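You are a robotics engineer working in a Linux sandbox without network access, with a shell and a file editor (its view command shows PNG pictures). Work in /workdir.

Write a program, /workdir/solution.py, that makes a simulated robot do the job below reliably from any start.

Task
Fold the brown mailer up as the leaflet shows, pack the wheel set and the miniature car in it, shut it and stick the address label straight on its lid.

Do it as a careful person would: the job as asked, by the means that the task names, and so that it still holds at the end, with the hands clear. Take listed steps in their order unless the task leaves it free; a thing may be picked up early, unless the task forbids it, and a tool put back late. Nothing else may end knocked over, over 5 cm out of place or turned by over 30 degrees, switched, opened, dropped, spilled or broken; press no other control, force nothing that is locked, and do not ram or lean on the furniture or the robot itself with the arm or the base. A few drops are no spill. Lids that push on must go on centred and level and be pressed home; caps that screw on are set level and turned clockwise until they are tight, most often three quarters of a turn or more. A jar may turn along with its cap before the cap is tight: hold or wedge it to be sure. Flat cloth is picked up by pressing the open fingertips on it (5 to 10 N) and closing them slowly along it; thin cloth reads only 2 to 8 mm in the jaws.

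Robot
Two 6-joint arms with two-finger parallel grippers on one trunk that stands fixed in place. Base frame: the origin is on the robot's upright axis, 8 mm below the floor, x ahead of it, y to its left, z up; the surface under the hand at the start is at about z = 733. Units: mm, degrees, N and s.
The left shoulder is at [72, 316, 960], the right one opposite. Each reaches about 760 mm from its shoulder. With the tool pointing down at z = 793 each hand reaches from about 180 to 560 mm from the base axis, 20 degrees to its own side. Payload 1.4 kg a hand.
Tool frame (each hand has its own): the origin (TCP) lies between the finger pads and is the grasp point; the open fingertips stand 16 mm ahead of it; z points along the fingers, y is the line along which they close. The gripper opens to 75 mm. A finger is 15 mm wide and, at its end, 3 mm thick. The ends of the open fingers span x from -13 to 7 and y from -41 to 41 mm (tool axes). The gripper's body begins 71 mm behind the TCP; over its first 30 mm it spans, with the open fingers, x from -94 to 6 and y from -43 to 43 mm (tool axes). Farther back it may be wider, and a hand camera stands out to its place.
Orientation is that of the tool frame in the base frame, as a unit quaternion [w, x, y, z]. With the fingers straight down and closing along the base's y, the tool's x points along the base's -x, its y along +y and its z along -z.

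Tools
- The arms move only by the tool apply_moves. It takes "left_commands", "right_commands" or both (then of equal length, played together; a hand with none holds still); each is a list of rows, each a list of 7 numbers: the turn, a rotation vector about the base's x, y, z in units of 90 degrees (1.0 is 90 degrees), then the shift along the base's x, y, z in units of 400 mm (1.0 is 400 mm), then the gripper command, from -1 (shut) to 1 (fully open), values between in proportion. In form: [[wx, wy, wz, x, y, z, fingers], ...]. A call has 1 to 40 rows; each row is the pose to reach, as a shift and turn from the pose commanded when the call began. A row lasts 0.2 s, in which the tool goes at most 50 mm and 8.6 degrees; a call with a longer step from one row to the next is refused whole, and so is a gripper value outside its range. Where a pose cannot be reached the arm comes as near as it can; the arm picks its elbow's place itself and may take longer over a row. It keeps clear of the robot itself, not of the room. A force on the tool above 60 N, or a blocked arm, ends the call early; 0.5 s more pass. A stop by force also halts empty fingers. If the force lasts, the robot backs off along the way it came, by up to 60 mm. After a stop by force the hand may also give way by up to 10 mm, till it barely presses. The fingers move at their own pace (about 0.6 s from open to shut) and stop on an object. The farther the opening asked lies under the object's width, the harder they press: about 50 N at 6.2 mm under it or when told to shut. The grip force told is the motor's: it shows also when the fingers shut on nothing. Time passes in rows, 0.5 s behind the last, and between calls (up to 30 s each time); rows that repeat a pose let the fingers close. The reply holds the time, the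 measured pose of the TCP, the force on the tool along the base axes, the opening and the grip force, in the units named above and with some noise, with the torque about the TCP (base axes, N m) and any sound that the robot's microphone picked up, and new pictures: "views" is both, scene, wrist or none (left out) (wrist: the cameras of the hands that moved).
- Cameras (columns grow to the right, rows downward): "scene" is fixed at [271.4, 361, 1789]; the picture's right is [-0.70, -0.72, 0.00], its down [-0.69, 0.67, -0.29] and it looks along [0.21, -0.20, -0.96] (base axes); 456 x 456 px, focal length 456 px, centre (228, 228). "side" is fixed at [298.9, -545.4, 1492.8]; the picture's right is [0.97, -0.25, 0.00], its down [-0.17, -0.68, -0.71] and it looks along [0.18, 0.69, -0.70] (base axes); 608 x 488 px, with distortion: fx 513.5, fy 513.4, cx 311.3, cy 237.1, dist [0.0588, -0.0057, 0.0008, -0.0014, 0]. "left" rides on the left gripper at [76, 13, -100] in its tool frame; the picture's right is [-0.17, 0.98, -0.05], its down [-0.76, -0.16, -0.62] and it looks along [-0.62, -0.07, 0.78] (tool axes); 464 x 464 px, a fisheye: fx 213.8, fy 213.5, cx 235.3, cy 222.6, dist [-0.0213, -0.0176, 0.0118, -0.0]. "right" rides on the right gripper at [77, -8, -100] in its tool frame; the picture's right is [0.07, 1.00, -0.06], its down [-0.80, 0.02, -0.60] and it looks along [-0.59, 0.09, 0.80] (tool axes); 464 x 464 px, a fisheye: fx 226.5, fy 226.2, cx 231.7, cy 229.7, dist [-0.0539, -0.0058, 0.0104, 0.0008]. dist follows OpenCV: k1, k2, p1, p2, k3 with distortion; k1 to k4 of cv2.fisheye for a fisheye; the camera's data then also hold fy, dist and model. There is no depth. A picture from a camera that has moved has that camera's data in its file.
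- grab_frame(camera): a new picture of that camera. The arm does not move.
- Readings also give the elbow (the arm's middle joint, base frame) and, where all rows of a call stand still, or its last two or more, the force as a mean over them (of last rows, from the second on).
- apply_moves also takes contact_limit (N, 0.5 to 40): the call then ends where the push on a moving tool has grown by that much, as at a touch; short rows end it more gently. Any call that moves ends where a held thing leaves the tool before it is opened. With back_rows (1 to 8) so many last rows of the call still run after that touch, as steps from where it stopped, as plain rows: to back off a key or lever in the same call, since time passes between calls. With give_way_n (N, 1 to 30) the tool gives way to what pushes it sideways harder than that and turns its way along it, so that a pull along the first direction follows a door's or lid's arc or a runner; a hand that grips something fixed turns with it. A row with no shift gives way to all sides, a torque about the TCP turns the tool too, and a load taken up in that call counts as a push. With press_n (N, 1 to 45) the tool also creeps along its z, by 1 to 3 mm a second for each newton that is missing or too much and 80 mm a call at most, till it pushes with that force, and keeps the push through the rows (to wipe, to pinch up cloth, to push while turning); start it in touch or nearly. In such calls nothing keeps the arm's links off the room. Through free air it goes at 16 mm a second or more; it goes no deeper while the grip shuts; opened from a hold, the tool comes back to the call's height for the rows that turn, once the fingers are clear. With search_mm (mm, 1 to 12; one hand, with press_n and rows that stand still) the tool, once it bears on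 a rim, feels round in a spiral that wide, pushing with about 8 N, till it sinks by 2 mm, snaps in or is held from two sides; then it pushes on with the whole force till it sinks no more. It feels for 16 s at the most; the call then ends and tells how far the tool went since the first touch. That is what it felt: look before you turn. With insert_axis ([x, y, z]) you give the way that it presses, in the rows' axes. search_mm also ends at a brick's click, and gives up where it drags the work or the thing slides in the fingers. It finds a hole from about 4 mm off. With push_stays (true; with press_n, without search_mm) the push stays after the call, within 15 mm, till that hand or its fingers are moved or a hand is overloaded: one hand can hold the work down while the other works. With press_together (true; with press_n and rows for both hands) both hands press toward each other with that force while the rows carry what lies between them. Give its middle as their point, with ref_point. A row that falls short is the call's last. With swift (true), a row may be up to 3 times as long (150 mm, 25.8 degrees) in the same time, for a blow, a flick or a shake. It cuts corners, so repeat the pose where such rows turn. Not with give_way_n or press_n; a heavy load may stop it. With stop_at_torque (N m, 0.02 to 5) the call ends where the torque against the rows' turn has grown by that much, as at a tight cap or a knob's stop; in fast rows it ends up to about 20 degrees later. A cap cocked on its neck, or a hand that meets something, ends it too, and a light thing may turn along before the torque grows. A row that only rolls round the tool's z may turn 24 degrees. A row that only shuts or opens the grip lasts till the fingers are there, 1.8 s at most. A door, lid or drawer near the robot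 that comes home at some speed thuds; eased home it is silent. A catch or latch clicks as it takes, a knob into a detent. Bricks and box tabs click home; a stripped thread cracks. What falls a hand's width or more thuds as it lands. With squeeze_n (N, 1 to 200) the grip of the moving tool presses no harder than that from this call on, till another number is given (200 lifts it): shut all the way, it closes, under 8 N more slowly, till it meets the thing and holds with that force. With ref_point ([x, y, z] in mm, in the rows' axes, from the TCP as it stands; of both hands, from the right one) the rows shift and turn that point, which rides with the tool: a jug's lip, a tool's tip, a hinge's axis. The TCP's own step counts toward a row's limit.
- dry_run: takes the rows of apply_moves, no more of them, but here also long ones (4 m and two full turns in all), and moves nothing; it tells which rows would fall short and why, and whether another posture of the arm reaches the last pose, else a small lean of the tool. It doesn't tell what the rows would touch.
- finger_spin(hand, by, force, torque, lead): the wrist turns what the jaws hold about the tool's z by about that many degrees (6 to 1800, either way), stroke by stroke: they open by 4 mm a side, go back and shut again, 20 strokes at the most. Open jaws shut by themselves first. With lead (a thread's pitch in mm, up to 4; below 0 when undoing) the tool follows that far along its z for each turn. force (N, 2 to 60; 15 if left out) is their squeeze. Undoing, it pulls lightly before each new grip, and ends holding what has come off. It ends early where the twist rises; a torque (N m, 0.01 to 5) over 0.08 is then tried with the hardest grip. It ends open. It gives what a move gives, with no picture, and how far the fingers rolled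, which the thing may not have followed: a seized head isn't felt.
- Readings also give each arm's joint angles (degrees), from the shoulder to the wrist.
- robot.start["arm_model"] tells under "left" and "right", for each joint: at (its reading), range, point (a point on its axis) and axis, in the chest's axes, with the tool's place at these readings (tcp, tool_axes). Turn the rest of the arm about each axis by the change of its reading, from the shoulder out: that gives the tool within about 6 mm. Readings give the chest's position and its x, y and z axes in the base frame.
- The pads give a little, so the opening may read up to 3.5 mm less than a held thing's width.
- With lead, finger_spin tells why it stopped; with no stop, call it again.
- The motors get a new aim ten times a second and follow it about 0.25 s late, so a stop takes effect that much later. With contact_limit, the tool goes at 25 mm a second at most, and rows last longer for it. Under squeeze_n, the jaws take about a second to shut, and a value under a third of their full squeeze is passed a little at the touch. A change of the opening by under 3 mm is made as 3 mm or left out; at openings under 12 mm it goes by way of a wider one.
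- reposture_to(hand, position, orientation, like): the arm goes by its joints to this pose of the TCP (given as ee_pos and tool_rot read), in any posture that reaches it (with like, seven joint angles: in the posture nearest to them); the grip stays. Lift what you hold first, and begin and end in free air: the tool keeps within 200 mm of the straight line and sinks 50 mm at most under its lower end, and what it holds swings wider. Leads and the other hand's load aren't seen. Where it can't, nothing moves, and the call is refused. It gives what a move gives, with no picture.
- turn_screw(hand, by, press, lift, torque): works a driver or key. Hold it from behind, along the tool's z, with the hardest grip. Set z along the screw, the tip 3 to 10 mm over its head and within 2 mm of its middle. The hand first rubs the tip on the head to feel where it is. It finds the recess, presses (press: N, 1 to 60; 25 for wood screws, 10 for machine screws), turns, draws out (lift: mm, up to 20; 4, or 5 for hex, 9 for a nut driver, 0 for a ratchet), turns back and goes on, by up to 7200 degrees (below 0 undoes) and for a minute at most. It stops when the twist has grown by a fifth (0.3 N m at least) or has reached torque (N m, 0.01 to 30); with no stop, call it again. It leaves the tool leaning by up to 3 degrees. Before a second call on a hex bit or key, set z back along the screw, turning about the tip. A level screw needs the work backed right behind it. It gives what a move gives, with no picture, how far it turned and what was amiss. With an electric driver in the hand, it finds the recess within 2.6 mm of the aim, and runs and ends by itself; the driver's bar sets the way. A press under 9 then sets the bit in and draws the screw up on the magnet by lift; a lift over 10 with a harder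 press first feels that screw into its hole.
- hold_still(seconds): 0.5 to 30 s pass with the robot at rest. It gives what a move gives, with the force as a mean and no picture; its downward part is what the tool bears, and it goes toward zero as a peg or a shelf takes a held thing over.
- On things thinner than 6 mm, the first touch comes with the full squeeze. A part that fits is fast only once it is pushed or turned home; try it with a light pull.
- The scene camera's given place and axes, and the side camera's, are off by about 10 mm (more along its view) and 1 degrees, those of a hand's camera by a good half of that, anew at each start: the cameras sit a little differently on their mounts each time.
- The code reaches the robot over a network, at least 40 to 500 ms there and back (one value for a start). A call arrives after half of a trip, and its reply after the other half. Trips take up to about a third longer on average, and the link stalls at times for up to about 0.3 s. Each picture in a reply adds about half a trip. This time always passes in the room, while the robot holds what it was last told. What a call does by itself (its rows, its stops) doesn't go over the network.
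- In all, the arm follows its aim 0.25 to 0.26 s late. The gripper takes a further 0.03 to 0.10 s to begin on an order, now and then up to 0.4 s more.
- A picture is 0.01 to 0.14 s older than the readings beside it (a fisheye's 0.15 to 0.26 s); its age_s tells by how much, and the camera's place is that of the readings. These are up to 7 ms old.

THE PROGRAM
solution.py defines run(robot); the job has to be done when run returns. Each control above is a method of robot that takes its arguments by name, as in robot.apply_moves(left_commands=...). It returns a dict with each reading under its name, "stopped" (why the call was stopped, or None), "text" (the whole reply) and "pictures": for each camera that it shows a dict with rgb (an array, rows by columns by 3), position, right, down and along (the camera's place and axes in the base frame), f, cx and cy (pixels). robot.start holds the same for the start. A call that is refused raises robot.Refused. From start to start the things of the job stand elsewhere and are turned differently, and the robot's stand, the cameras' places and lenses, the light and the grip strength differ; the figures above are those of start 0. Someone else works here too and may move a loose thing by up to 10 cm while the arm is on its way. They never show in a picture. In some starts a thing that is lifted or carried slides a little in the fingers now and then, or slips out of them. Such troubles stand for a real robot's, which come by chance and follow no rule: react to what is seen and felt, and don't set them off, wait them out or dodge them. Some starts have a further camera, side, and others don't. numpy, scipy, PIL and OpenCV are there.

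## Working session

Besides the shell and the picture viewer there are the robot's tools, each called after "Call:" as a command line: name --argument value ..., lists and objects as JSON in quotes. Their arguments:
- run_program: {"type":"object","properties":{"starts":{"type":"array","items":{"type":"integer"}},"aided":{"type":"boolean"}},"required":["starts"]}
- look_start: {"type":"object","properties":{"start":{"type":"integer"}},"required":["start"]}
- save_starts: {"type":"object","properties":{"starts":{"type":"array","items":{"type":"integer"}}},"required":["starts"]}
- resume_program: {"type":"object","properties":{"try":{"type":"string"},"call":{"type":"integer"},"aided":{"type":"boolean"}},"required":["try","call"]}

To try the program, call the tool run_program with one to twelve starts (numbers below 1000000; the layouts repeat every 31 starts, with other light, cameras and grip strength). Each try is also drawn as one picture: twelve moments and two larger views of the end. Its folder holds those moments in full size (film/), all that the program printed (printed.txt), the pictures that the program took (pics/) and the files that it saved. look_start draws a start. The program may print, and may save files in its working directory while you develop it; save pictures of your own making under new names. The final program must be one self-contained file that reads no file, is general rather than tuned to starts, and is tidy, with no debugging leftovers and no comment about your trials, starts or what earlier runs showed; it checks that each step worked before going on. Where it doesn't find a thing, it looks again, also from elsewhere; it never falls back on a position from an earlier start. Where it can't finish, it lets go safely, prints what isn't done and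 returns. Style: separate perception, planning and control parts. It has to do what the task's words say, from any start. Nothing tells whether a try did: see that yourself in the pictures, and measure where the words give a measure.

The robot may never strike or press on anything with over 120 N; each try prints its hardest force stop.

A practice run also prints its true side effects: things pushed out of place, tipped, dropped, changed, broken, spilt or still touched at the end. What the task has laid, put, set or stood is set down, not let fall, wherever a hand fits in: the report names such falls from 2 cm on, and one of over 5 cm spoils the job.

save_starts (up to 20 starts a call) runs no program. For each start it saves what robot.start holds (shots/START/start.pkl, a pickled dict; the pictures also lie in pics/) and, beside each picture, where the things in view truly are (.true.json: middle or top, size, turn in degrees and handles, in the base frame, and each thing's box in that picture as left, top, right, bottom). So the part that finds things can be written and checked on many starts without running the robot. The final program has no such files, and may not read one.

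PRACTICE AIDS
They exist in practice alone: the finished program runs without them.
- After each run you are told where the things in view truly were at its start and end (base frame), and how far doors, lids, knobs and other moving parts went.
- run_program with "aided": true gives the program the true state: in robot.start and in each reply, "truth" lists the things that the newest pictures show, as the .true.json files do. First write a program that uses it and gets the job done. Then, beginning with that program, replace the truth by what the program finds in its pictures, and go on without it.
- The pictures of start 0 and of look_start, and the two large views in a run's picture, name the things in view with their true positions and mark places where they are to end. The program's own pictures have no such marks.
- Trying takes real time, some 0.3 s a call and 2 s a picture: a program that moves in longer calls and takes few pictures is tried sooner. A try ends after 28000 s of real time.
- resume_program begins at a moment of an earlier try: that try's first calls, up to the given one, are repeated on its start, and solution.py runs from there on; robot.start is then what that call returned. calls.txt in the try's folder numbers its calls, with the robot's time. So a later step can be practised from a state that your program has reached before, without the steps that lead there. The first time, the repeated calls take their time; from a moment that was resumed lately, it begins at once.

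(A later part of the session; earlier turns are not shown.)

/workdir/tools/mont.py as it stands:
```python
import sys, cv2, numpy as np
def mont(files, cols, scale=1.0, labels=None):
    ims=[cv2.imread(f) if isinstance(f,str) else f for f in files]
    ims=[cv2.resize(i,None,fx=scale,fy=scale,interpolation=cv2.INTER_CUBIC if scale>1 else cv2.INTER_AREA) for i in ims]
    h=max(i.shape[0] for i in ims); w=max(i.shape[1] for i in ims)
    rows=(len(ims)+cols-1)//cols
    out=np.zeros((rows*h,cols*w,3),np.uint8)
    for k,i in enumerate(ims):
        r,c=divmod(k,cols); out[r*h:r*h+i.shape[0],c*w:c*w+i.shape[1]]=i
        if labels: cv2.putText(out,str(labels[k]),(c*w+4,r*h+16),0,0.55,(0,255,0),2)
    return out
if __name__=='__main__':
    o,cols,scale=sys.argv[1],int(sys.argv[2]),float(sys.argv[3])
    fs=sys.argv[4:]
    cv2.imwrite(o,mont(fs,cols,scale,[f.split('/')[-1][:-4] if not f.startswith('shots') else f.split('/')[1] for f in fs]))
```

View /workdir/v/a.png

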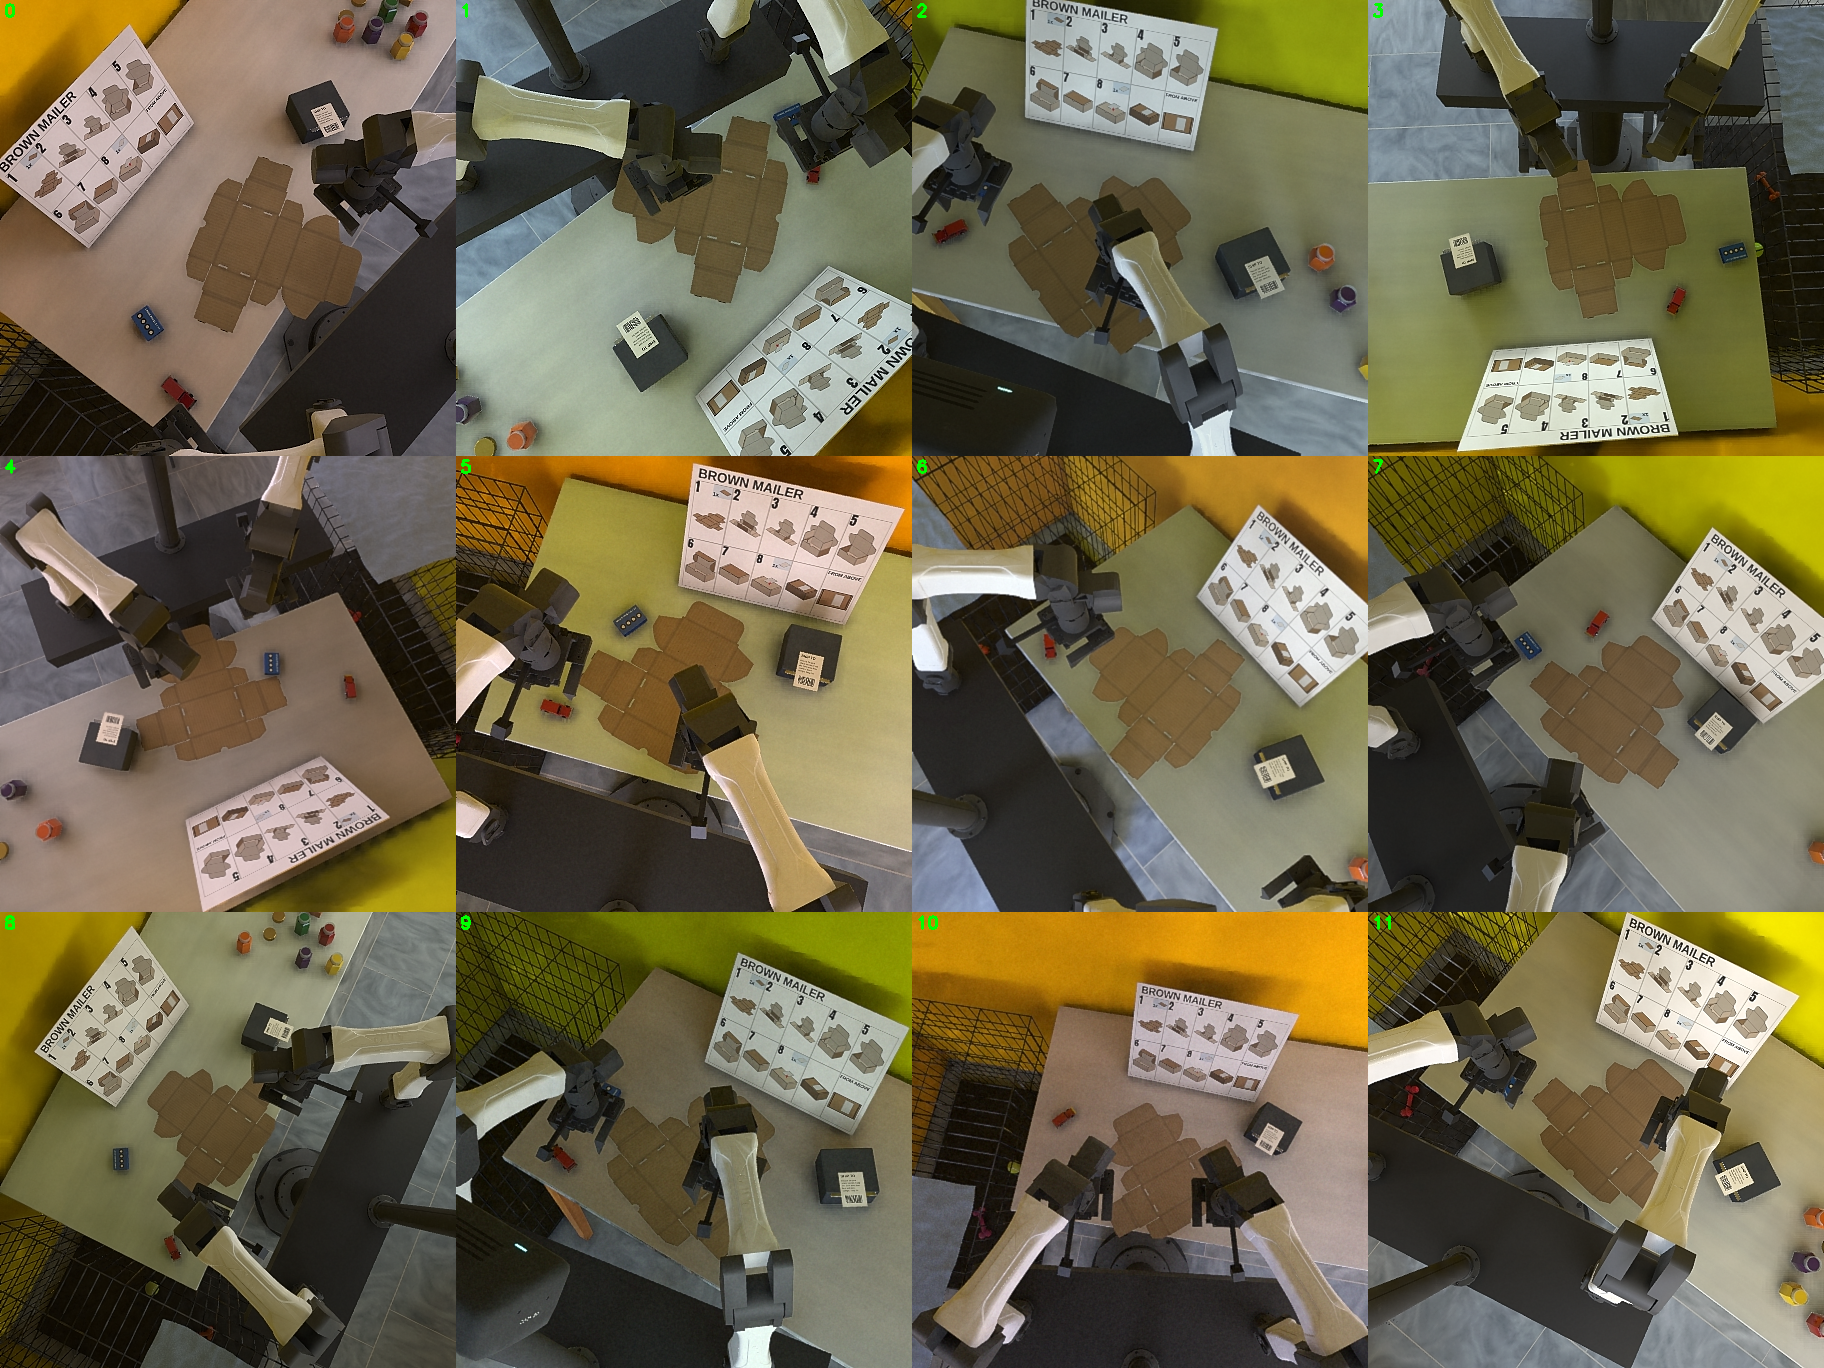

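View /workdir/v/b.png

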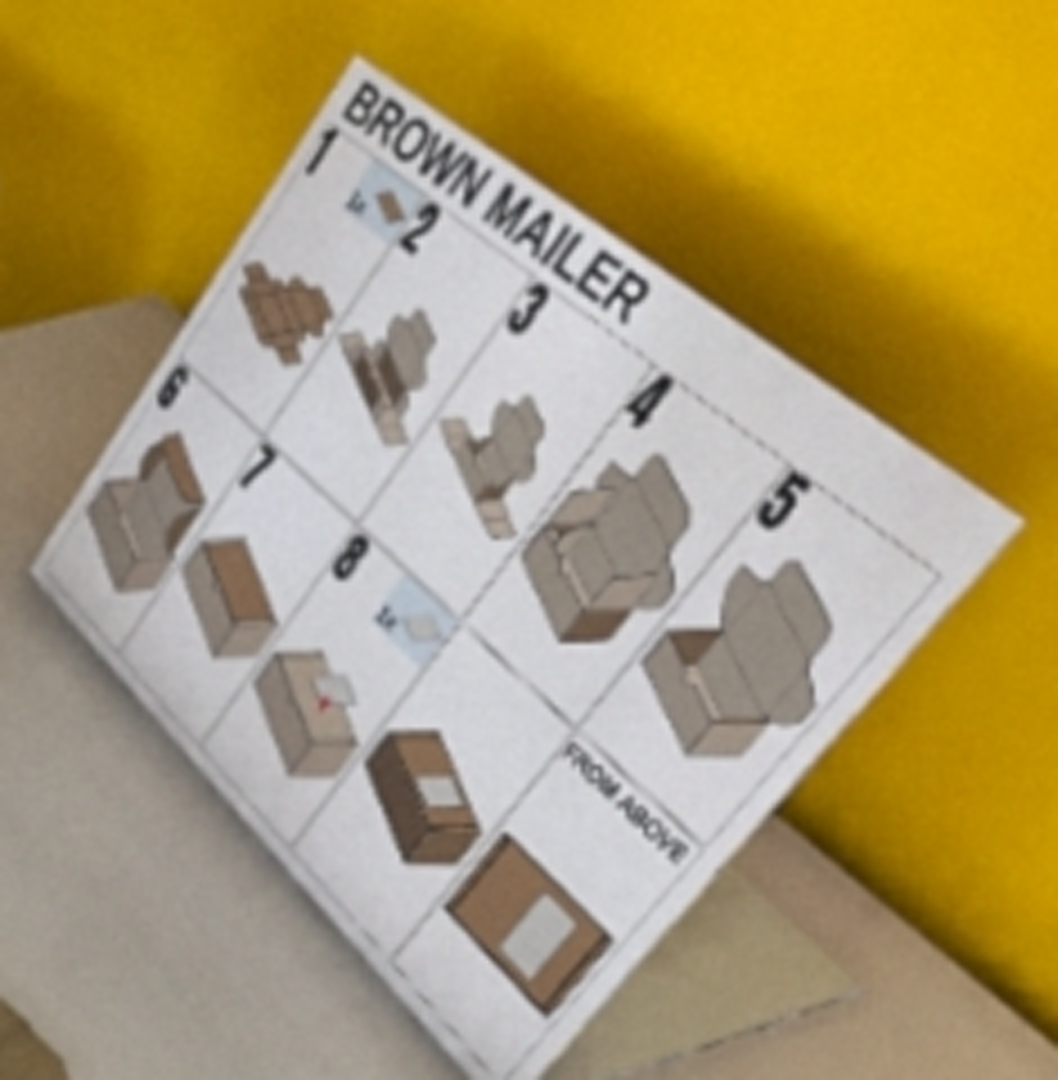

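View /workdir/v/c.png

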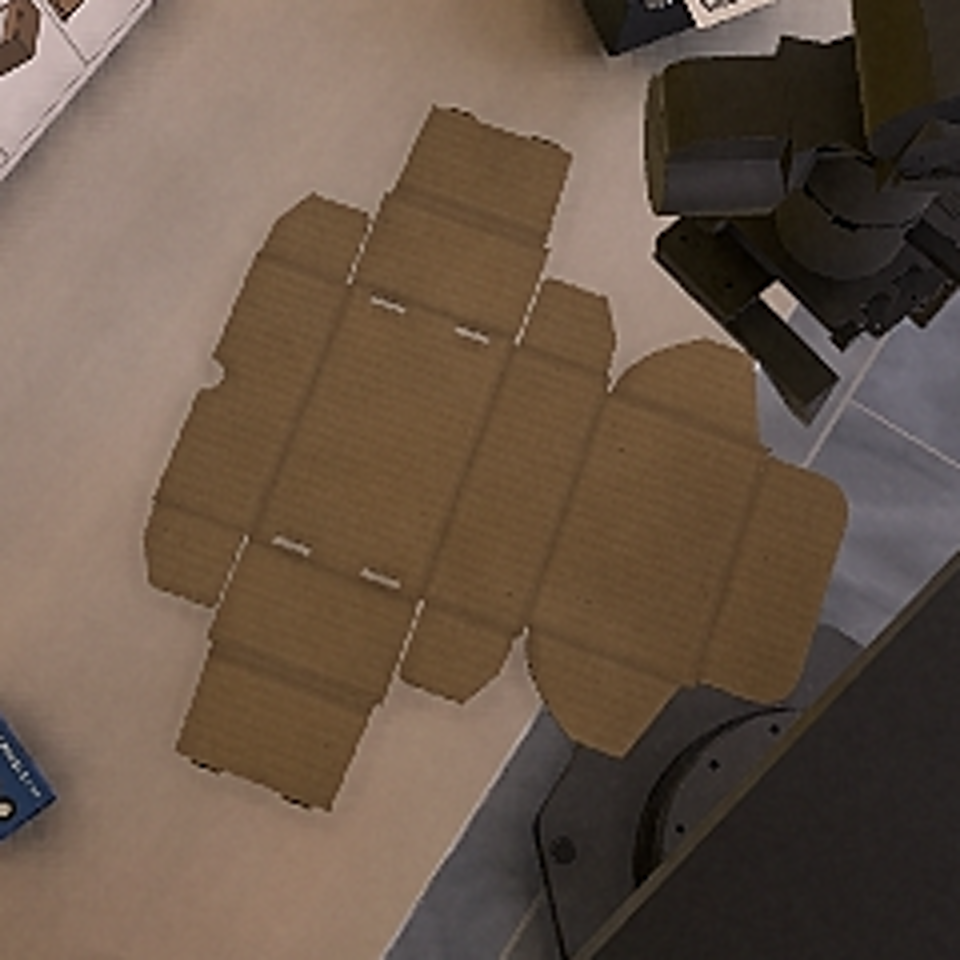

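```bash
cd /workdir; python3 - <<'E'
import json,glob,pickle,numpy as np,collections
acc=collections.defaultdict(lambda: collections.defaultdict(list))
for s in range(31):
    T={}
    for f in glob.glob(f'/workdir/shots/{s}/pics/*.true.json'):
        for t in json.load(open(f))['things']: T[t['name']]=t
    m=T['brown mailer'];c=np.array(m['centre']);a=np.radians(m['yaw'])
    R=np.array([[np.cos(a),-np.sin(a),0],[np.sin(a),np.cos(a),0],[0,0,1]])
    for n,t in T.items():
        if 'pivot' in t:
            acc[n]['centre'].append(R.T@(np.array(t['centre'])-c))
            acc[n]['pivot'].append(R.T@(np.array(t['pivot'])-c))
            acc[n]['axis'].append(R.T@(np.array(t['axis'])))
            acc[n]['so'].append(t['shut_open']); acc[n]['now'].append([t['now']])
            if 'handles' in t: acc[n]['h'].append(R.T@(np.array(t['handles'][0])-c))
        if 'top' in t: acc[n]['top'].append(R.T@(np.array(t['top'])-c))
np.set_printoptions(precision=1,suppress=True)
for n in sorted(acc):
    print(n[13:],len(list(acc[n].values())[0]),{k:np.mean(v,0).round(1).tolist() for k,v in acc[n].items()})
for s in range(40):
    d=pickle.load(open(f'/workdir/shots/{s}/start.pkl','rb'))
    p=d['pictures']
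    print(s,d['left_ee_pos'],d['right_ee_pos'],d['chest position'],p['scene']['position'],p['scene']['along'],p['scene']['f'],'side' in p and p['side']['position'])
E
```

```text
back wall 25 {'centre': [0.0, 85.3, 0.0], 'pivot': [0.1, 53.6, 0.0], 'axis': [1.0, -0.0, 0.0], 'so': [90.0, 0.0], 'now': [0.0]}
front wall 19 {'centre': [-0.1, -84.7, 0.0], 'pivot': [-0.0, -53.4, 0.0], 'axis': [-1.0, 0.0, 0.0], 'so': [90.0, 0.0], 'now': [0.0]}
inside 31 {'top': [-0.0, 4.0, 1.5]}
left back ear 21 {'centre': [-108.5, 83.7, 0.0], 'pivot': [-84.8, 86.0, 0.0], 'axis': [0.0, 1.0, 0.0], 'so': [90.0, 0.0], 'now': [0.0], 'h': [-126.4, 79.8, 0.0]}
left front ear 21 {'centre': [-108.6, -83.5, 0.0], 'pivot': [-84.9, -85.6, 0.0], 'axis': [-0.0, 1.0, 0.0], 'so': [90.0, 0.0], 'now': [0.0], 'h': [-126.4, -79.5, 0.0]}
left inner wall 21 {'centre': [-189.1, 0.1, 0.0], 'pivot': [-158.1, 0.1, 0.0], 'axis': [0.0, 1.0, 0.0], 'so': [90.0, 0.0], 'now': [0.0], 'h': [-212.4, 0.1, 0.0]}
left lid wing 14 {'centre': [-100.0, 168.9, 0.0], 'pivot': [-76.9, 166.9, 0.0], 'axis': [0.0, 1.0, 0.0], 'so': [90.0, 0.0], 'now': [0.0], 'h': [-122.7, 179.2, 0.0]}
left outer wall 25 {'centre': [-120.0, 0.1, 0.0], 'pivot': [-88.3, -0.0, 0.0], 'axis': [0.0, 1.0, 0.0], 'so': [90.0, 0.0], 'now': [0.0]}
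left wall top 24 {'centre': [-154.8, 0.2, 0.0], 'pivot': [-151.3, 0.1, 0.0], 'axis': [0.0, 1.0, 0.0], 'so': [90.0, 0.0], 'now': [0.0]}
lid 15 {'centre': [0.1, 168.7, 0.0], 'pivot': [0.2, 116.7, 0.0], 'axis': [1.0, -0.0, 0.0], 'so': [90.0, 0.0], 'now': [0.0]}
right back ear 25 {'centre': [108.6, 83.6, 0.0], 'pivot': [85.1, 85.8, 0.0], 'axis': [-0.0, -1.0, 0.0], 'so': [90.0, 0.0], 'now': [0.0], 'h': [126.5, 79.8, 0.0]}
right front ear 23 {'centre': [108.5, -83.7, 0.0], 'pivot': [84.9, -85.8, 0.0], 'axis': [-0.0, -1.0, 0.0], 'so': [90.0, 0.0], 'now': [0.0], 'h': [126.5, -79.9, 0.0]}
right inner wall 22 {'centre': [189.2, -0.2, 0.0], 'pivot': [158.1, -0.1, 0.0], 'axis': [0.0, -1.0, 0.0], 'so': [90.0, 0.0], 'now': [0.0], 'h': [212.5, -0.1, 0.0]}
right lid wing 16 {'centre': [100.4, 168.6, 0.0], 'pivot': [77.2, 166.9, 0.0], 'axis': [0.0, -1.0, 0.0], 'so': [90.0, 0.0], 'now': [0.0], 'h': [123.1, 179.0, 0.0]}
right outer wall 25 {'centre': [120.1, 0.0, 0.0], 'pivot': [88.3, -0.0, 0.0], 'axis': [-0.0, -1.0, 0.0], 'so': [90.0, 0.0], 'now': [0.0]}
right wall top 24 {'centre': [154.8, -0.0, 0.0], 'pivot': [151.4, -0.0, 0.0], 'axis': [0.0, -1.0, 0.0], 'so': [90.0, 0.0], 'now': [0.0]}
tuck flap 14 {'centre': [0.3, 248.2, 0.0], 'pivot': [0.2, 220.3, 0.0], 'axis': [1.0, -0.0, 0.0], 'so': [90.0, 0.0], 'now': [0.0], 'h': [0.2, 268.4, 0.0]}
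0 [182.9, 528.7, 969.3] [271.7, -5.5, 972.4] [0.2, -0.1, 960.0] [ 271.4  361.  1789. ] [ 0.2 -0.2 -1. ] 455.8 [ 298.9 -545.4 1492.8]
1 [315.9, 326.4, 969.5] [266.7, 46.4, 940.0] [0.1, -0.1, 960.1] [ 475.9   -7.4 1728.3] [-0.1  0.1 -1. ] 434.9 [ 231.3 -603.9 1302.7]
2 [331.1, 283.6, 1007.2] [271.5, -29.2, 949.0] [0.0, -0.1, 959.8] [  -1.4 -145.5 2054.1] [ 0.4  0.1 -0.9] 626.4 [ 181.4  740.6 1428.4]
3 [292.9, 160.2, 976.4] [316.7, -102.8, 944.0] [-0.1, -0.1, 960.2] [ 682.5   16.7 1781.5] [-0.2 -0.  -1. ] 376.7 [  216.7 -1008.5  1529. ]
4 [255.1, 98.6, 1016.8] [297.1, -151.1, 994.6] [-0.2, 0.2, 960.1] [ 605.3 -137.5 1749.9] [-0.2  0.1 -1. ] 354.2 [ -65.1 -867.6 1662.8]
5 [326.2, 223.6, 1006.6] [267.5, -64.2, 985.1] [0.1, 0.0, 960.0] [ 263.   -47.1 1768.3] [ 0.2  0.1 -1. ] 443.6 [  120.2 -1019.1  1486.3]
6 [304.1, 137.6, 1004.4] [344.8, -502.4, 939.9] [0.1, 0.1, 959.9] [ 212.5 -257.7 1791.2] [ 0.2  0.3 -0.9] 430.5 [  44.1  888.7 1701.6]
7 [282.9, 315.4, 986.7] [269.0, -35.6, 932.6] [0.2, 0.1, 959.9] [ 375.1  -32.2 1711.7] [ 0.2  0.3 -1. ] 377.8 [ 515.8  874.9 1405.4]
8 [334.0, 211.3, 978.8] [302.0, -141.7, 1007.2] [-0.0, 0.1, 960.2] [ 362.7  124.2 1822.9] [ 0.1 -0.1 -1. ] 346.5 [ 276.3  874.  1829.7]
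9 [355.8, 171.6, 942.4] [301.8, -140.7, 1015.9] [-0.0, 0.1, 960.1] [ -51.9 -261.5 2049.5] [ 0.4  0.2 -0.9] 595.5 [  30.4 -746.  1336.5]
10 [303.8, 138.8, 1002.1] [300.5, -145.7, 967.0] [0.0, -0.1, 960.1] [ 332.    33.4 1736.6] [ 0.2  0.  -1. ] 327.0 [ 262.7  689.6 1324.8]
11 [324.0, 76.8, 934.3] [367.8, -304.7, 933.6] [-0.1, 0.1, 960.1] [ 222.1 -218.9 1736.8] [ 0.1  0.1 -1. ] 371.7 [ 823.3  130.2 1577.1]
12 [256.6, 95.9, 1013.4] [317.8, -98.0, 944.6] [0.1, 0.0, 960.0] [ 621.2  183.8 1727.4] [-0.3 -0.2 -0.9] 373.6 [ -70.3 1027.  2056. ]
13 [325.4, 264.8, 972.7] [272.1, -0.5, 970.4] [-0.0, 0.0, 960.2] [ 117.4  119.7 2098.6] [ 0.3 -0.  -0.9] 583.5 [ 495.1 -503.8 1541.3]
14 [302.0, 252.9, 997.8] [269.4, -44.3, 949.4] [-0.0, -0.1, 960.1] [ 164.1  229.2 1786.3] [ 0.2 -0.2 -0.9] 433.3 [ 289.3 -915.2 1726.9]
15 [318.9, 280.7, 1030.9] [271.8, 15.1, 941.7] [-0.0, 0.2, 960.0] [ 145.2    5.6 1733.8] [ 0.4  0.1 -0.9] 455.4 [ 412.7 -668.  1354.2]
16 [317.3, 99.4, 940.9] [329.0, -218.0, 940.3] [0.0, 0.0, 960.1] [  26.4  194.2 2047.8] [ 0.3 -0.2 -0.9] 626.4 [ -53.7 -665.6 1326.2]
17 [312.2, 116.0, 946.4] [297.1, -152.0, 1006.0] [-0.0, 0.0, 960.1] [ 314.8  146.5 1775.7] [ 0.2 -0.3 -0.9] 419.7 [ 304.  -793.8 1479. ]
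18 [345.9, 188.8, 945.2] [321.4, -84.0, 945.1] [0.2, 0.1, 959.8] [ 110.     0.2 2062.1] [ 0.3  0.  -1. ] 618.5 [   31.8 -1265.   1721. ]
19 [267.5, 51.4, 946.6] [285.5, -169.2, 1015.7] [-0.0, -0.0, 959.9] [ 176.9 -194.9 1789.9] [ 0.1  0.2 -1. ] 402.4 [ 755.7 -535.4 1581.5]
20 [329.6, 521.2, 949.0] [289.7, -163.9, 1005.9] [0.0, -0.1, 960.0] [ 311.5  178.8 1840.4] [ 0.1 -0.2 -1. ] 422.8 [-216.8 -848.  1582.6]
21 [308.8, 245.5, 1017.6] [262.0, -72.0, 988.1] [-0.0, -0.1, 960.0] [ 166.  -157.5 1747. ] [ 0.2  0.3 -0.9] 437.1 [ 202.7 -882.9 1705.3]
22 [298.2, 257.5, 947.1] [272.4, -18.8, 947.0] [-0.1, 0.0, 959.9] [ 110.5  142.6 1807.2] [ 0.3 -0.1 -0.9] 407.7 [ 270.5 -702.1 1448. ]
23 [279.2, 274.8, 1010.4] [268.6, -48.1, 999.1] [0.0, -0.0, 960.2] [ 188.1   15.4 1773.9] [ 0.2 -0.  -1. ] 322.9 [ 187.7 -689.2 1324.5]
24 [312.5, 119.5, 949.2] [305.9, -133.3, 977.7] [0.2, -0.1, 960.0] [ 487.9  -31.2 1792.8] [-0.1 -0.  -1. ] 409.7 [ 317.2  671.9 1422.4]
25 [316.0, 105.2, 933.2] [358.9, -157.3, 933.4] [-0.1, 0.0, 960.0] [ 508.6  -73.1 1839.3] [-0.1 -0.  -1. ] 408.0 [ -174.1 -1356.5  1883.1]
26 [303.6, 458.4, 971.5] [271.6, 11.7, 932.7] [0.1, 0.1, 960.1] [ 218.9  154.4 1774.7] [ 0.3 -0.1 -1. ] 450.8 [ 479.8 -531.4 1480.5]
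27 [388.9, 215.3, 945.7] [258.1, -86.1, 990.9] [-0.0, -0.1, 960.0] [ 201.   -35.4 1749.3] [ 0.1 -0.1 -1. ] 392.5 [ 158.2 -674.2 1485.1]
28 [287.1, 170.4, 984.9] [269.7, -45.0, 994.7] [0.1, -0.2, 959.9] [ 319.6  120.  1763.8] [ 0.2 -0.2 -1. ] 426.1 [ 300.2 -634.1 1497.6]
29 [355.4, 175.6, 934.2] [310.7, -120.0, 969.4] [0.2, 0.1, 960.0] [ 551.1 -320.5 1765.9] [-0.3  0.2 -0.9] 359.4 [  26.5 -743.  1931.1]
30 [367.8, 139.5, 936.7] [305.5, -134.1, 960.4] [-0.1, 0.1, 959.9] [ 600.1  -63.7 1797. ] [-0.2 -0.  -1. ] 421.0 [  10.7 -717.4 1412.2]
31 [255.0, 299.9, 988.2] [271.6, -28.5, 947.3] [0.2, -0.1, 960.0] [ 256.5  175.8 1823.9] [ 0.1 -0.1 -1. ] 416.2 [ 385.1 -605.9 1482.4]
32 [319.7, 387.9, 941.0] [270.8, -4.9, 939.5] [0.1, 0.0, 960.1] [ 134.7  385.2 1687.8] [ 0.2 -0.2 -0.9] 378.3 [ 688.5 -346.5 1507.4]
33 [277.6, 281.3, 986.4] [272.0, -7.6, 949.3] [0.1, -0.0, 960.0] [  86.4  226.3 2091. ] [ 0.3 -0.1 -1. ] 626.4 [ 287.3 -676.6 1390.6]
34 [293.2, 159.6, 997.6] [271.2, -448.8, 1002.3] [-0.0, 0.1, 960.1] [ 653.6  -81.3 1841.1] [-0.2  0.  -1. ] 370.5 [ 268.5 -789.4 1910. ]
35 [319.1, 96.6, 934.1] [252.8, -102.9, 1013.5] [-0.2, 0.0, 960.0] [ 625.8 -289.7 1710. ] [-0.3  0.2 -0.9] 358.5 [  15.3 -855.1 1719.5]
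36 [400.9, 221.7, 935.3] [259.8, -81.9, 1004.6] [0.1, 0.1, 959.8] [ 178.   -49.4 1752. ] [ 0.3  0.  -1. ] 543.9 [  20.7 -903.  1615. ]
37 [282.8, 176.6, 993.6] [273.5, -444.9, 964.0] [-0.2, -0.2, 960.0] [ 317.   162.1 1794.4] [ 0.2 -0.1 -1. ] 359.6 [ 231.2 -595.  1584.9]
38 [367.5, 306.9, 932.9] [270.1, 7.5, 932.3] [-0.0, -0.1, 959.9] [ 236.    54.5 1696.8] [ 0.3  0.1 -0.9] 564.7 [ 407.1 -631.6 1773. ]
39 [334.8, 209.6, 933.7] [320.7, -90.1, 953.9] [-0.0, -0.1, 960.1] [ 248.8  127.6 1799.9] [ 0.3 -0.2 -0.9] 450.0 [ 243.9 -692.8 1480.6]
```

```bash
cd /workdir; python3 tools/mont.py v/a.png 3 1 $(for i in 1 2 3 4 5 6 7 8 9; do echo shots/$i/pics/000_side.png; done)
```

```text
(no output)
```

View /workdir/v/a.png

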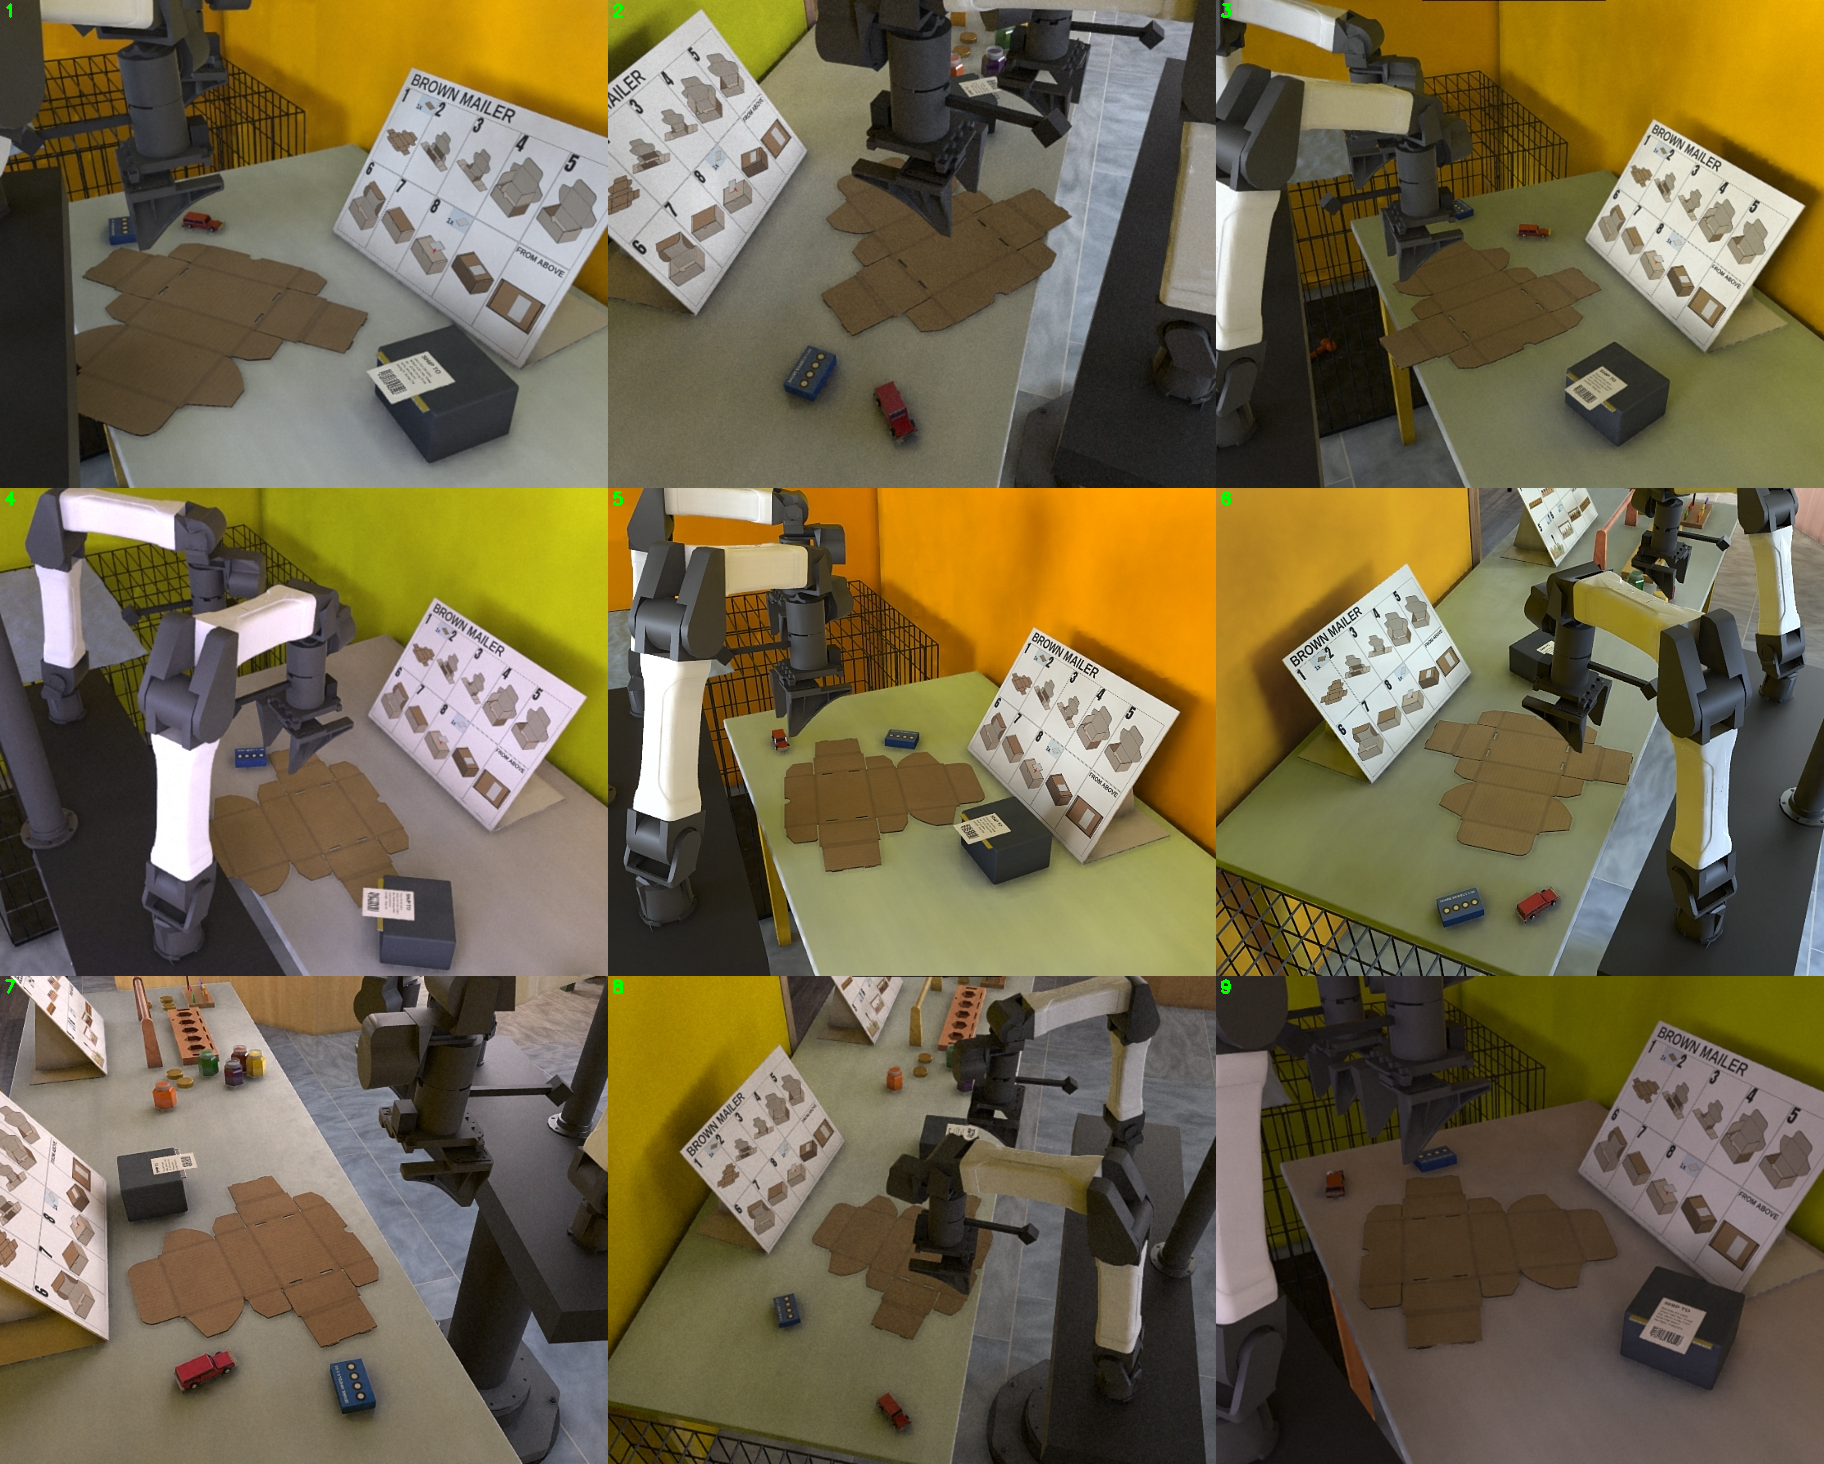

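```bash
cd /workdir; cat > tools/common.py <<'E'
import json,glob,pickle,numpy as np,cv2
def load(s):
    d=pickle.load(open(f'/workdir/shots/{s}/start.pkl','rb'))
    T={}
    for f in glob.glob(f'/workdir/shots/{s}/pics/*.true.json'):
        for t in json.load(open(f))['things']: T[t['name']]=t
    return d,T
def project(p,P):
    P=np.asarray(P,float); sh=P.shape[:-1]
    Q=(P.reshape(-1,3)-np.array(p['position']))@np.array([p['right'],p['down'],p['along']]).T
    x,y,z=Q.T
    m=p.get('model'); f=p['f']; fy=p.get('fy',f)
    if m=='fisheye':
        r=np.hypot(x,y)+1e-9; th=np.arctan2(r,z); k=p['dist']
        td=th*(1+k[0]*th**2+k[1]*th**4+k[2]*th**6+k[3]*th**8)
        u,v=x/r*td,y/r*td
    else:
        u,v=x/z,y/z
        if m=='radial':
            k1,k2,p1,p2,k3=p['dist']; r2=u*u+v*v; g=1+k1*r2+k2*r2**2+k3*r2**3
            u,v=u*g+2*p1*u*v+p2*(r2+2*u*u),v*g+p1*(r2+2*v*v)+2*p2*u*v
    return np.stack([u*f+p['cx'],v*fy+p['cy']],-1).reshape(sh+(2,))
def warp(p,P,interp=cv2.INTER_CUBIC):
    uv=(project(p,P)-0.5).astype(np.float32)
    return cv2.remap(np.ascontiguousarray(p['rgb'][...,::-1]),uv[...,0],uv[...,1],interp)
E
python3 - <<'E'
import sys; sys.path.insert(0,'tools')
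from common import *; from mont import mont
ims=[]
for s in range(31):
    d,T=load(s); z=T['brown mailer']['centre'][2]
    X,Y=np.meshgrid(np.arange(1000,50,-4.),np.arange(650,-650,-4.),indexing='ij')
    im=warp(d['pictures']['scene'],np.stack([X,Y,X*0+z],-1))
    for x in (200,400,600): cv2.line(im,(0,(1000-x)//4),(325,(1000-x)//4),(255,255,0),1)
    for y in (-300,0,300): cv2.line(im,((650-y)//4,0),((650-y)//4,300),(255,255,0),1)
    ims.append(im)
cv2.imwrite('v/a.png',mont(ims,6,1,list(range(31))))
E
```

```text
(no output)
```

View /workdir/v/a.png

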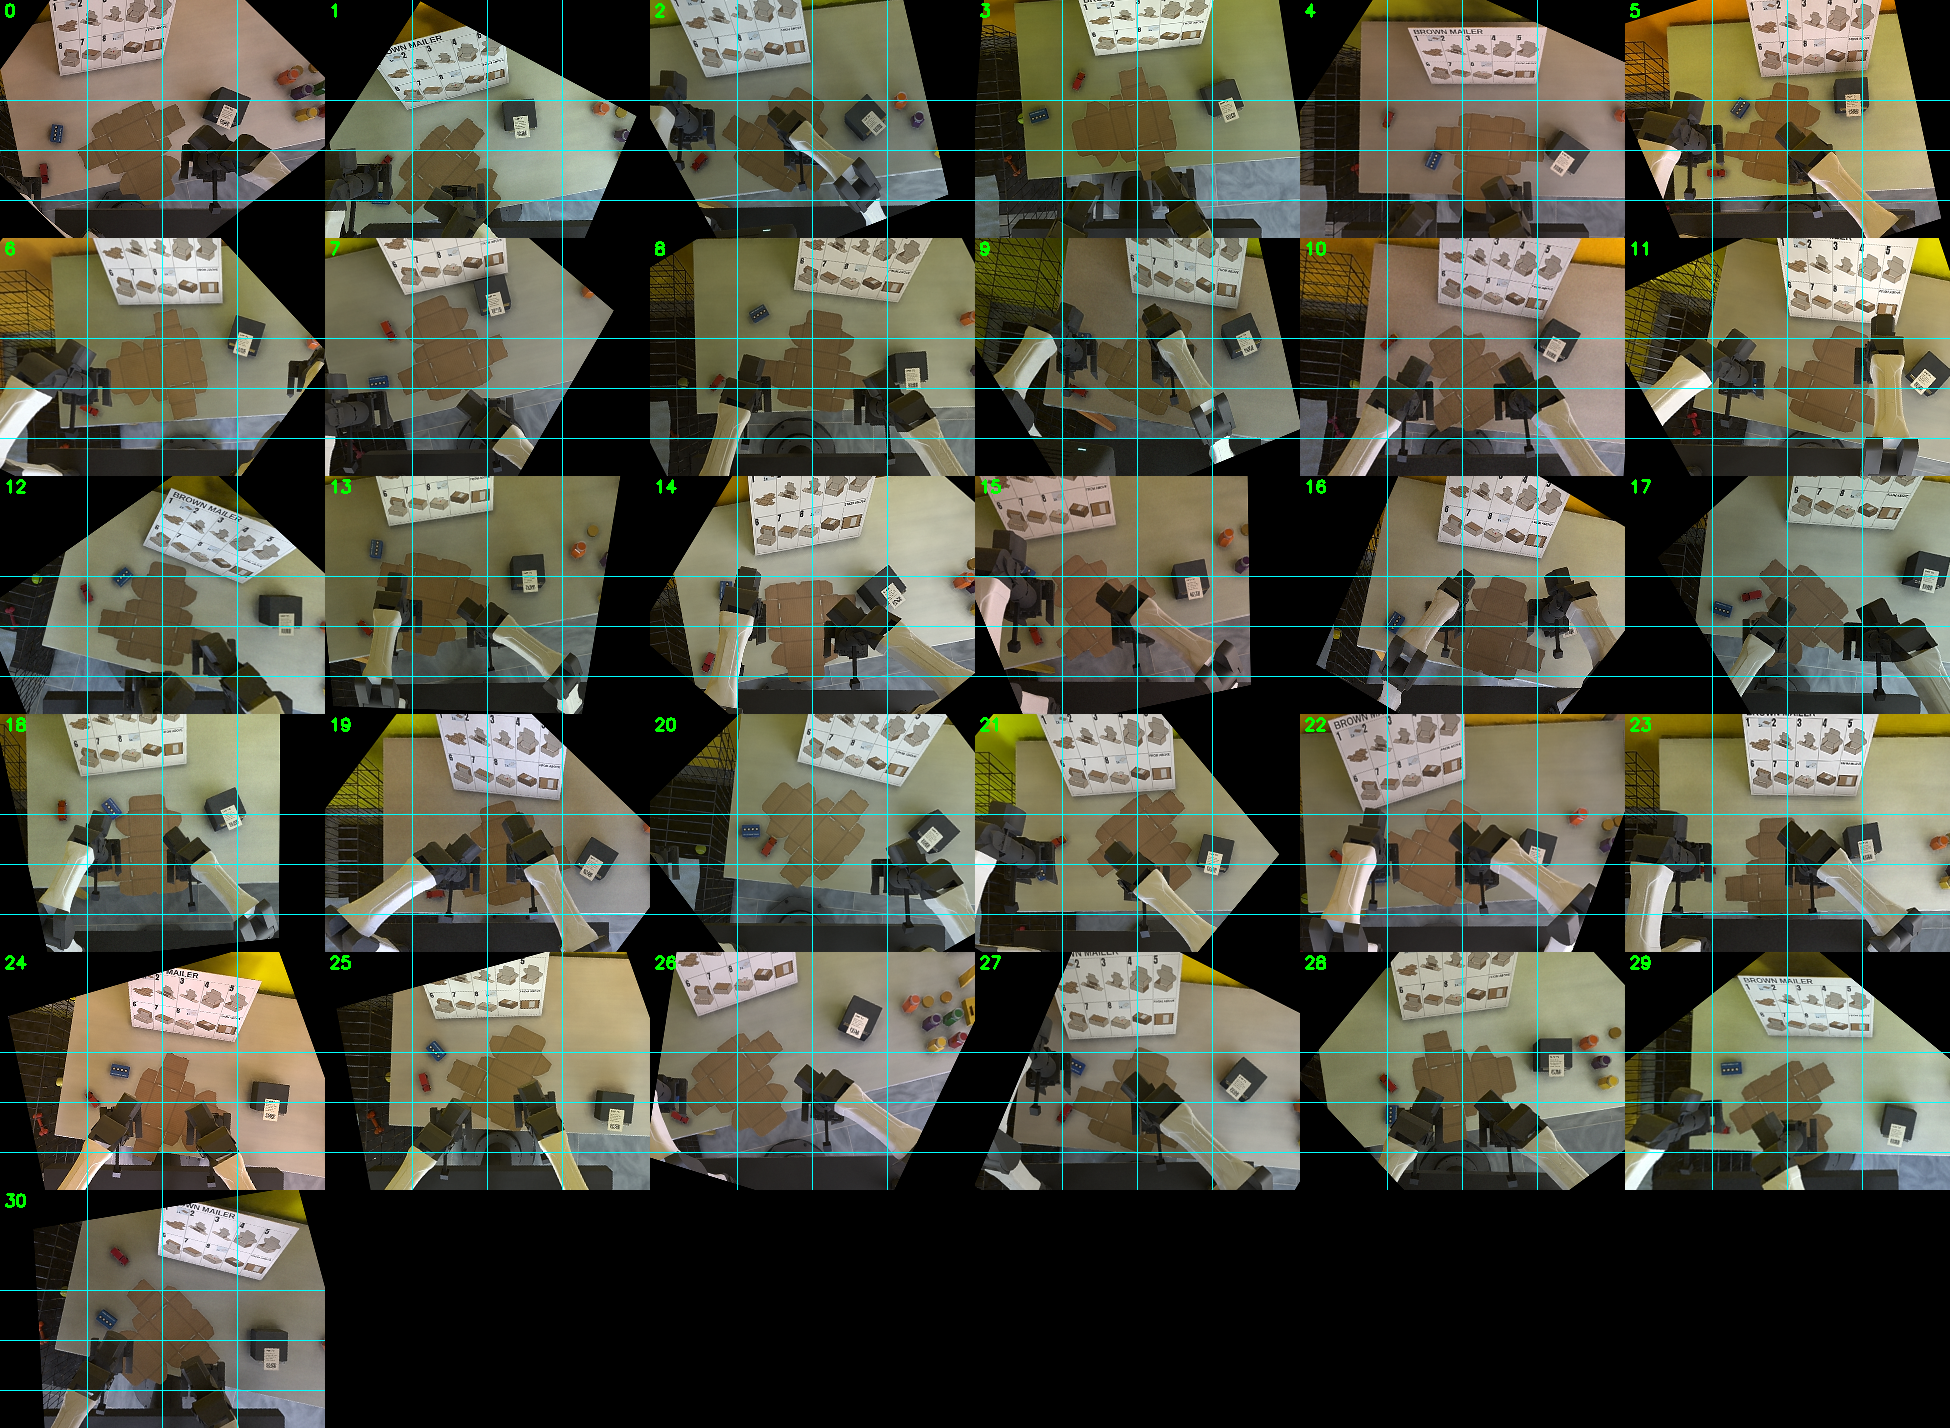

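```bash
cd /workdir; python3 - <<'E'
import sys; sys.path.insert(0,'tools')
from common import *; from mont import mont
S=2.5
U,V=np.meshgrid(np.arange(-250,250,1/S),np.arange(300,-140,-1/S))
def rect(s,c):
    d,T=load(s); m=T['brown mailer'];cc=np.array(m['centre']);a=np.radians(m['yaw'])
    P=np.stack([cc[0]+U*np.cos(a)-V*np.sin(a),cc[1]+U*np.sin(a)+V*np.cos(a),U*0+cc[2]+1.5],-1)
    return warp(d['pictures'][c],P).astype(np.float32)
def feat(im):
    l=np.log(np.clip(im,0,255)+5); return cv2.GaussianBlur(l[...,2]-l[...,1]-0.3*l[...,1],(0,0),1.5)
ref=rect(20,'scene'); out=[]
fr=feat(ref)
mask=cv2.dilate((fr>np.percentile(fr,50)).astype(np.uint8),np.ones((41,41),np.uint8))
for s,c in [(0,'scene'),(3,'scene'),(6,'scene'),(7,'scene'),(20,'scene'),(25,'scene'),(26,'scene'),(12,'scene'),(1,'side'),(5,'side'),(7,'side'),(9,'side'),(16,'scene'),(34,'scene'),(37,'scene'),(38,'scene'),(31,'scene')]:
    im=rect(s,c)
    try:
        W=np.eye(3,dtype=np.float32)
        for sc,sg in ((0.1,2),(0.25,1.5),(0.5,1)):
            A=cv2.GaussianBlur(cv2.resize(fr,None,fx=sc,fy=sc,interpolation=cv2.INTER_AREA),(0,0),sg);B=cv2.GaussianBlur(cv2.resize(feat(im),None,fx=sc,fy=sc,interpolation=cv2.INTER_AREA),(0,0),sg)
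            K=np.diag([sc,sc,1]).astype(np.float32)
            Wk=(K@W@np.linalg.inv(K)).astype(np.float32)
            cc,Wk=cv2.findTransformECC(A,B,Wk,cv2.MOTION_HOMOGRAPHY,(3,100,1e-6),cv2.resize(mask,A.shape[::-1]),1)
            W=np.linalg.inv(K)@Wk@K
        w=cv2.warpPerspective(im,W,im.shape[1::-1],flags=cv2.INTER_CUBIC|cv2.WARP_INVERSE_MAP)
        print(s,c,cc)
        if cc>0.8: out.append(w/np.median(w[700:800,500:700].reshape(-1,3),0)*[60,95,130])
    except Exception as e: print(s,c,'fail')
im=np.clip(np.median(out,0)*1.2,0,255).astype(np.uint8)
cv2.imwrite('v/blank_avg.png',im)
for u in range(-240,250,20):
    cv2.putText(im,str(u),(int((u+250)*S)-14,12),0,0.4,(0,0,0),1)
    for v in range(-120,300,20):
        cv2.circle(im,(int((u+250)*S),int((300-v)*S)),1,(255,0,0),-1)
        cv2.putText(im,str(v),(0,int((300-v)*S)+4),0,0.4,(0,0,0),1)
cv2.imwrite('v/a.png',im)
# leaflet
i=cv2.imread('shots/1/pics/000_side.png')
i=cv2.imread('shots/36/pics/000_scene.png')
cv2.imwrite('v/b.png',mont([cv2.imread('shots/1/pics/000_side.png')[60:375,325:608],cv2.imread('shots/9/pics/000_side.png')[40:355,325:608]*2],2,3))
E
```

```text
0 scene fail
3 scene 0.4330936452393224
6 scene fail
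7 scene fail
20 scene 0.9999999883982261
25 scene fail
26 scene fail
12 scene fail
1 side fail
5 side fail
7 side fail
9 side 0.47233106155898724
16 scene 0.35457474790433285
34 scene 0.501183787659442
37 scene fail
38 scene 0.7121491568082566
31 scene 0.4181300678140796
```

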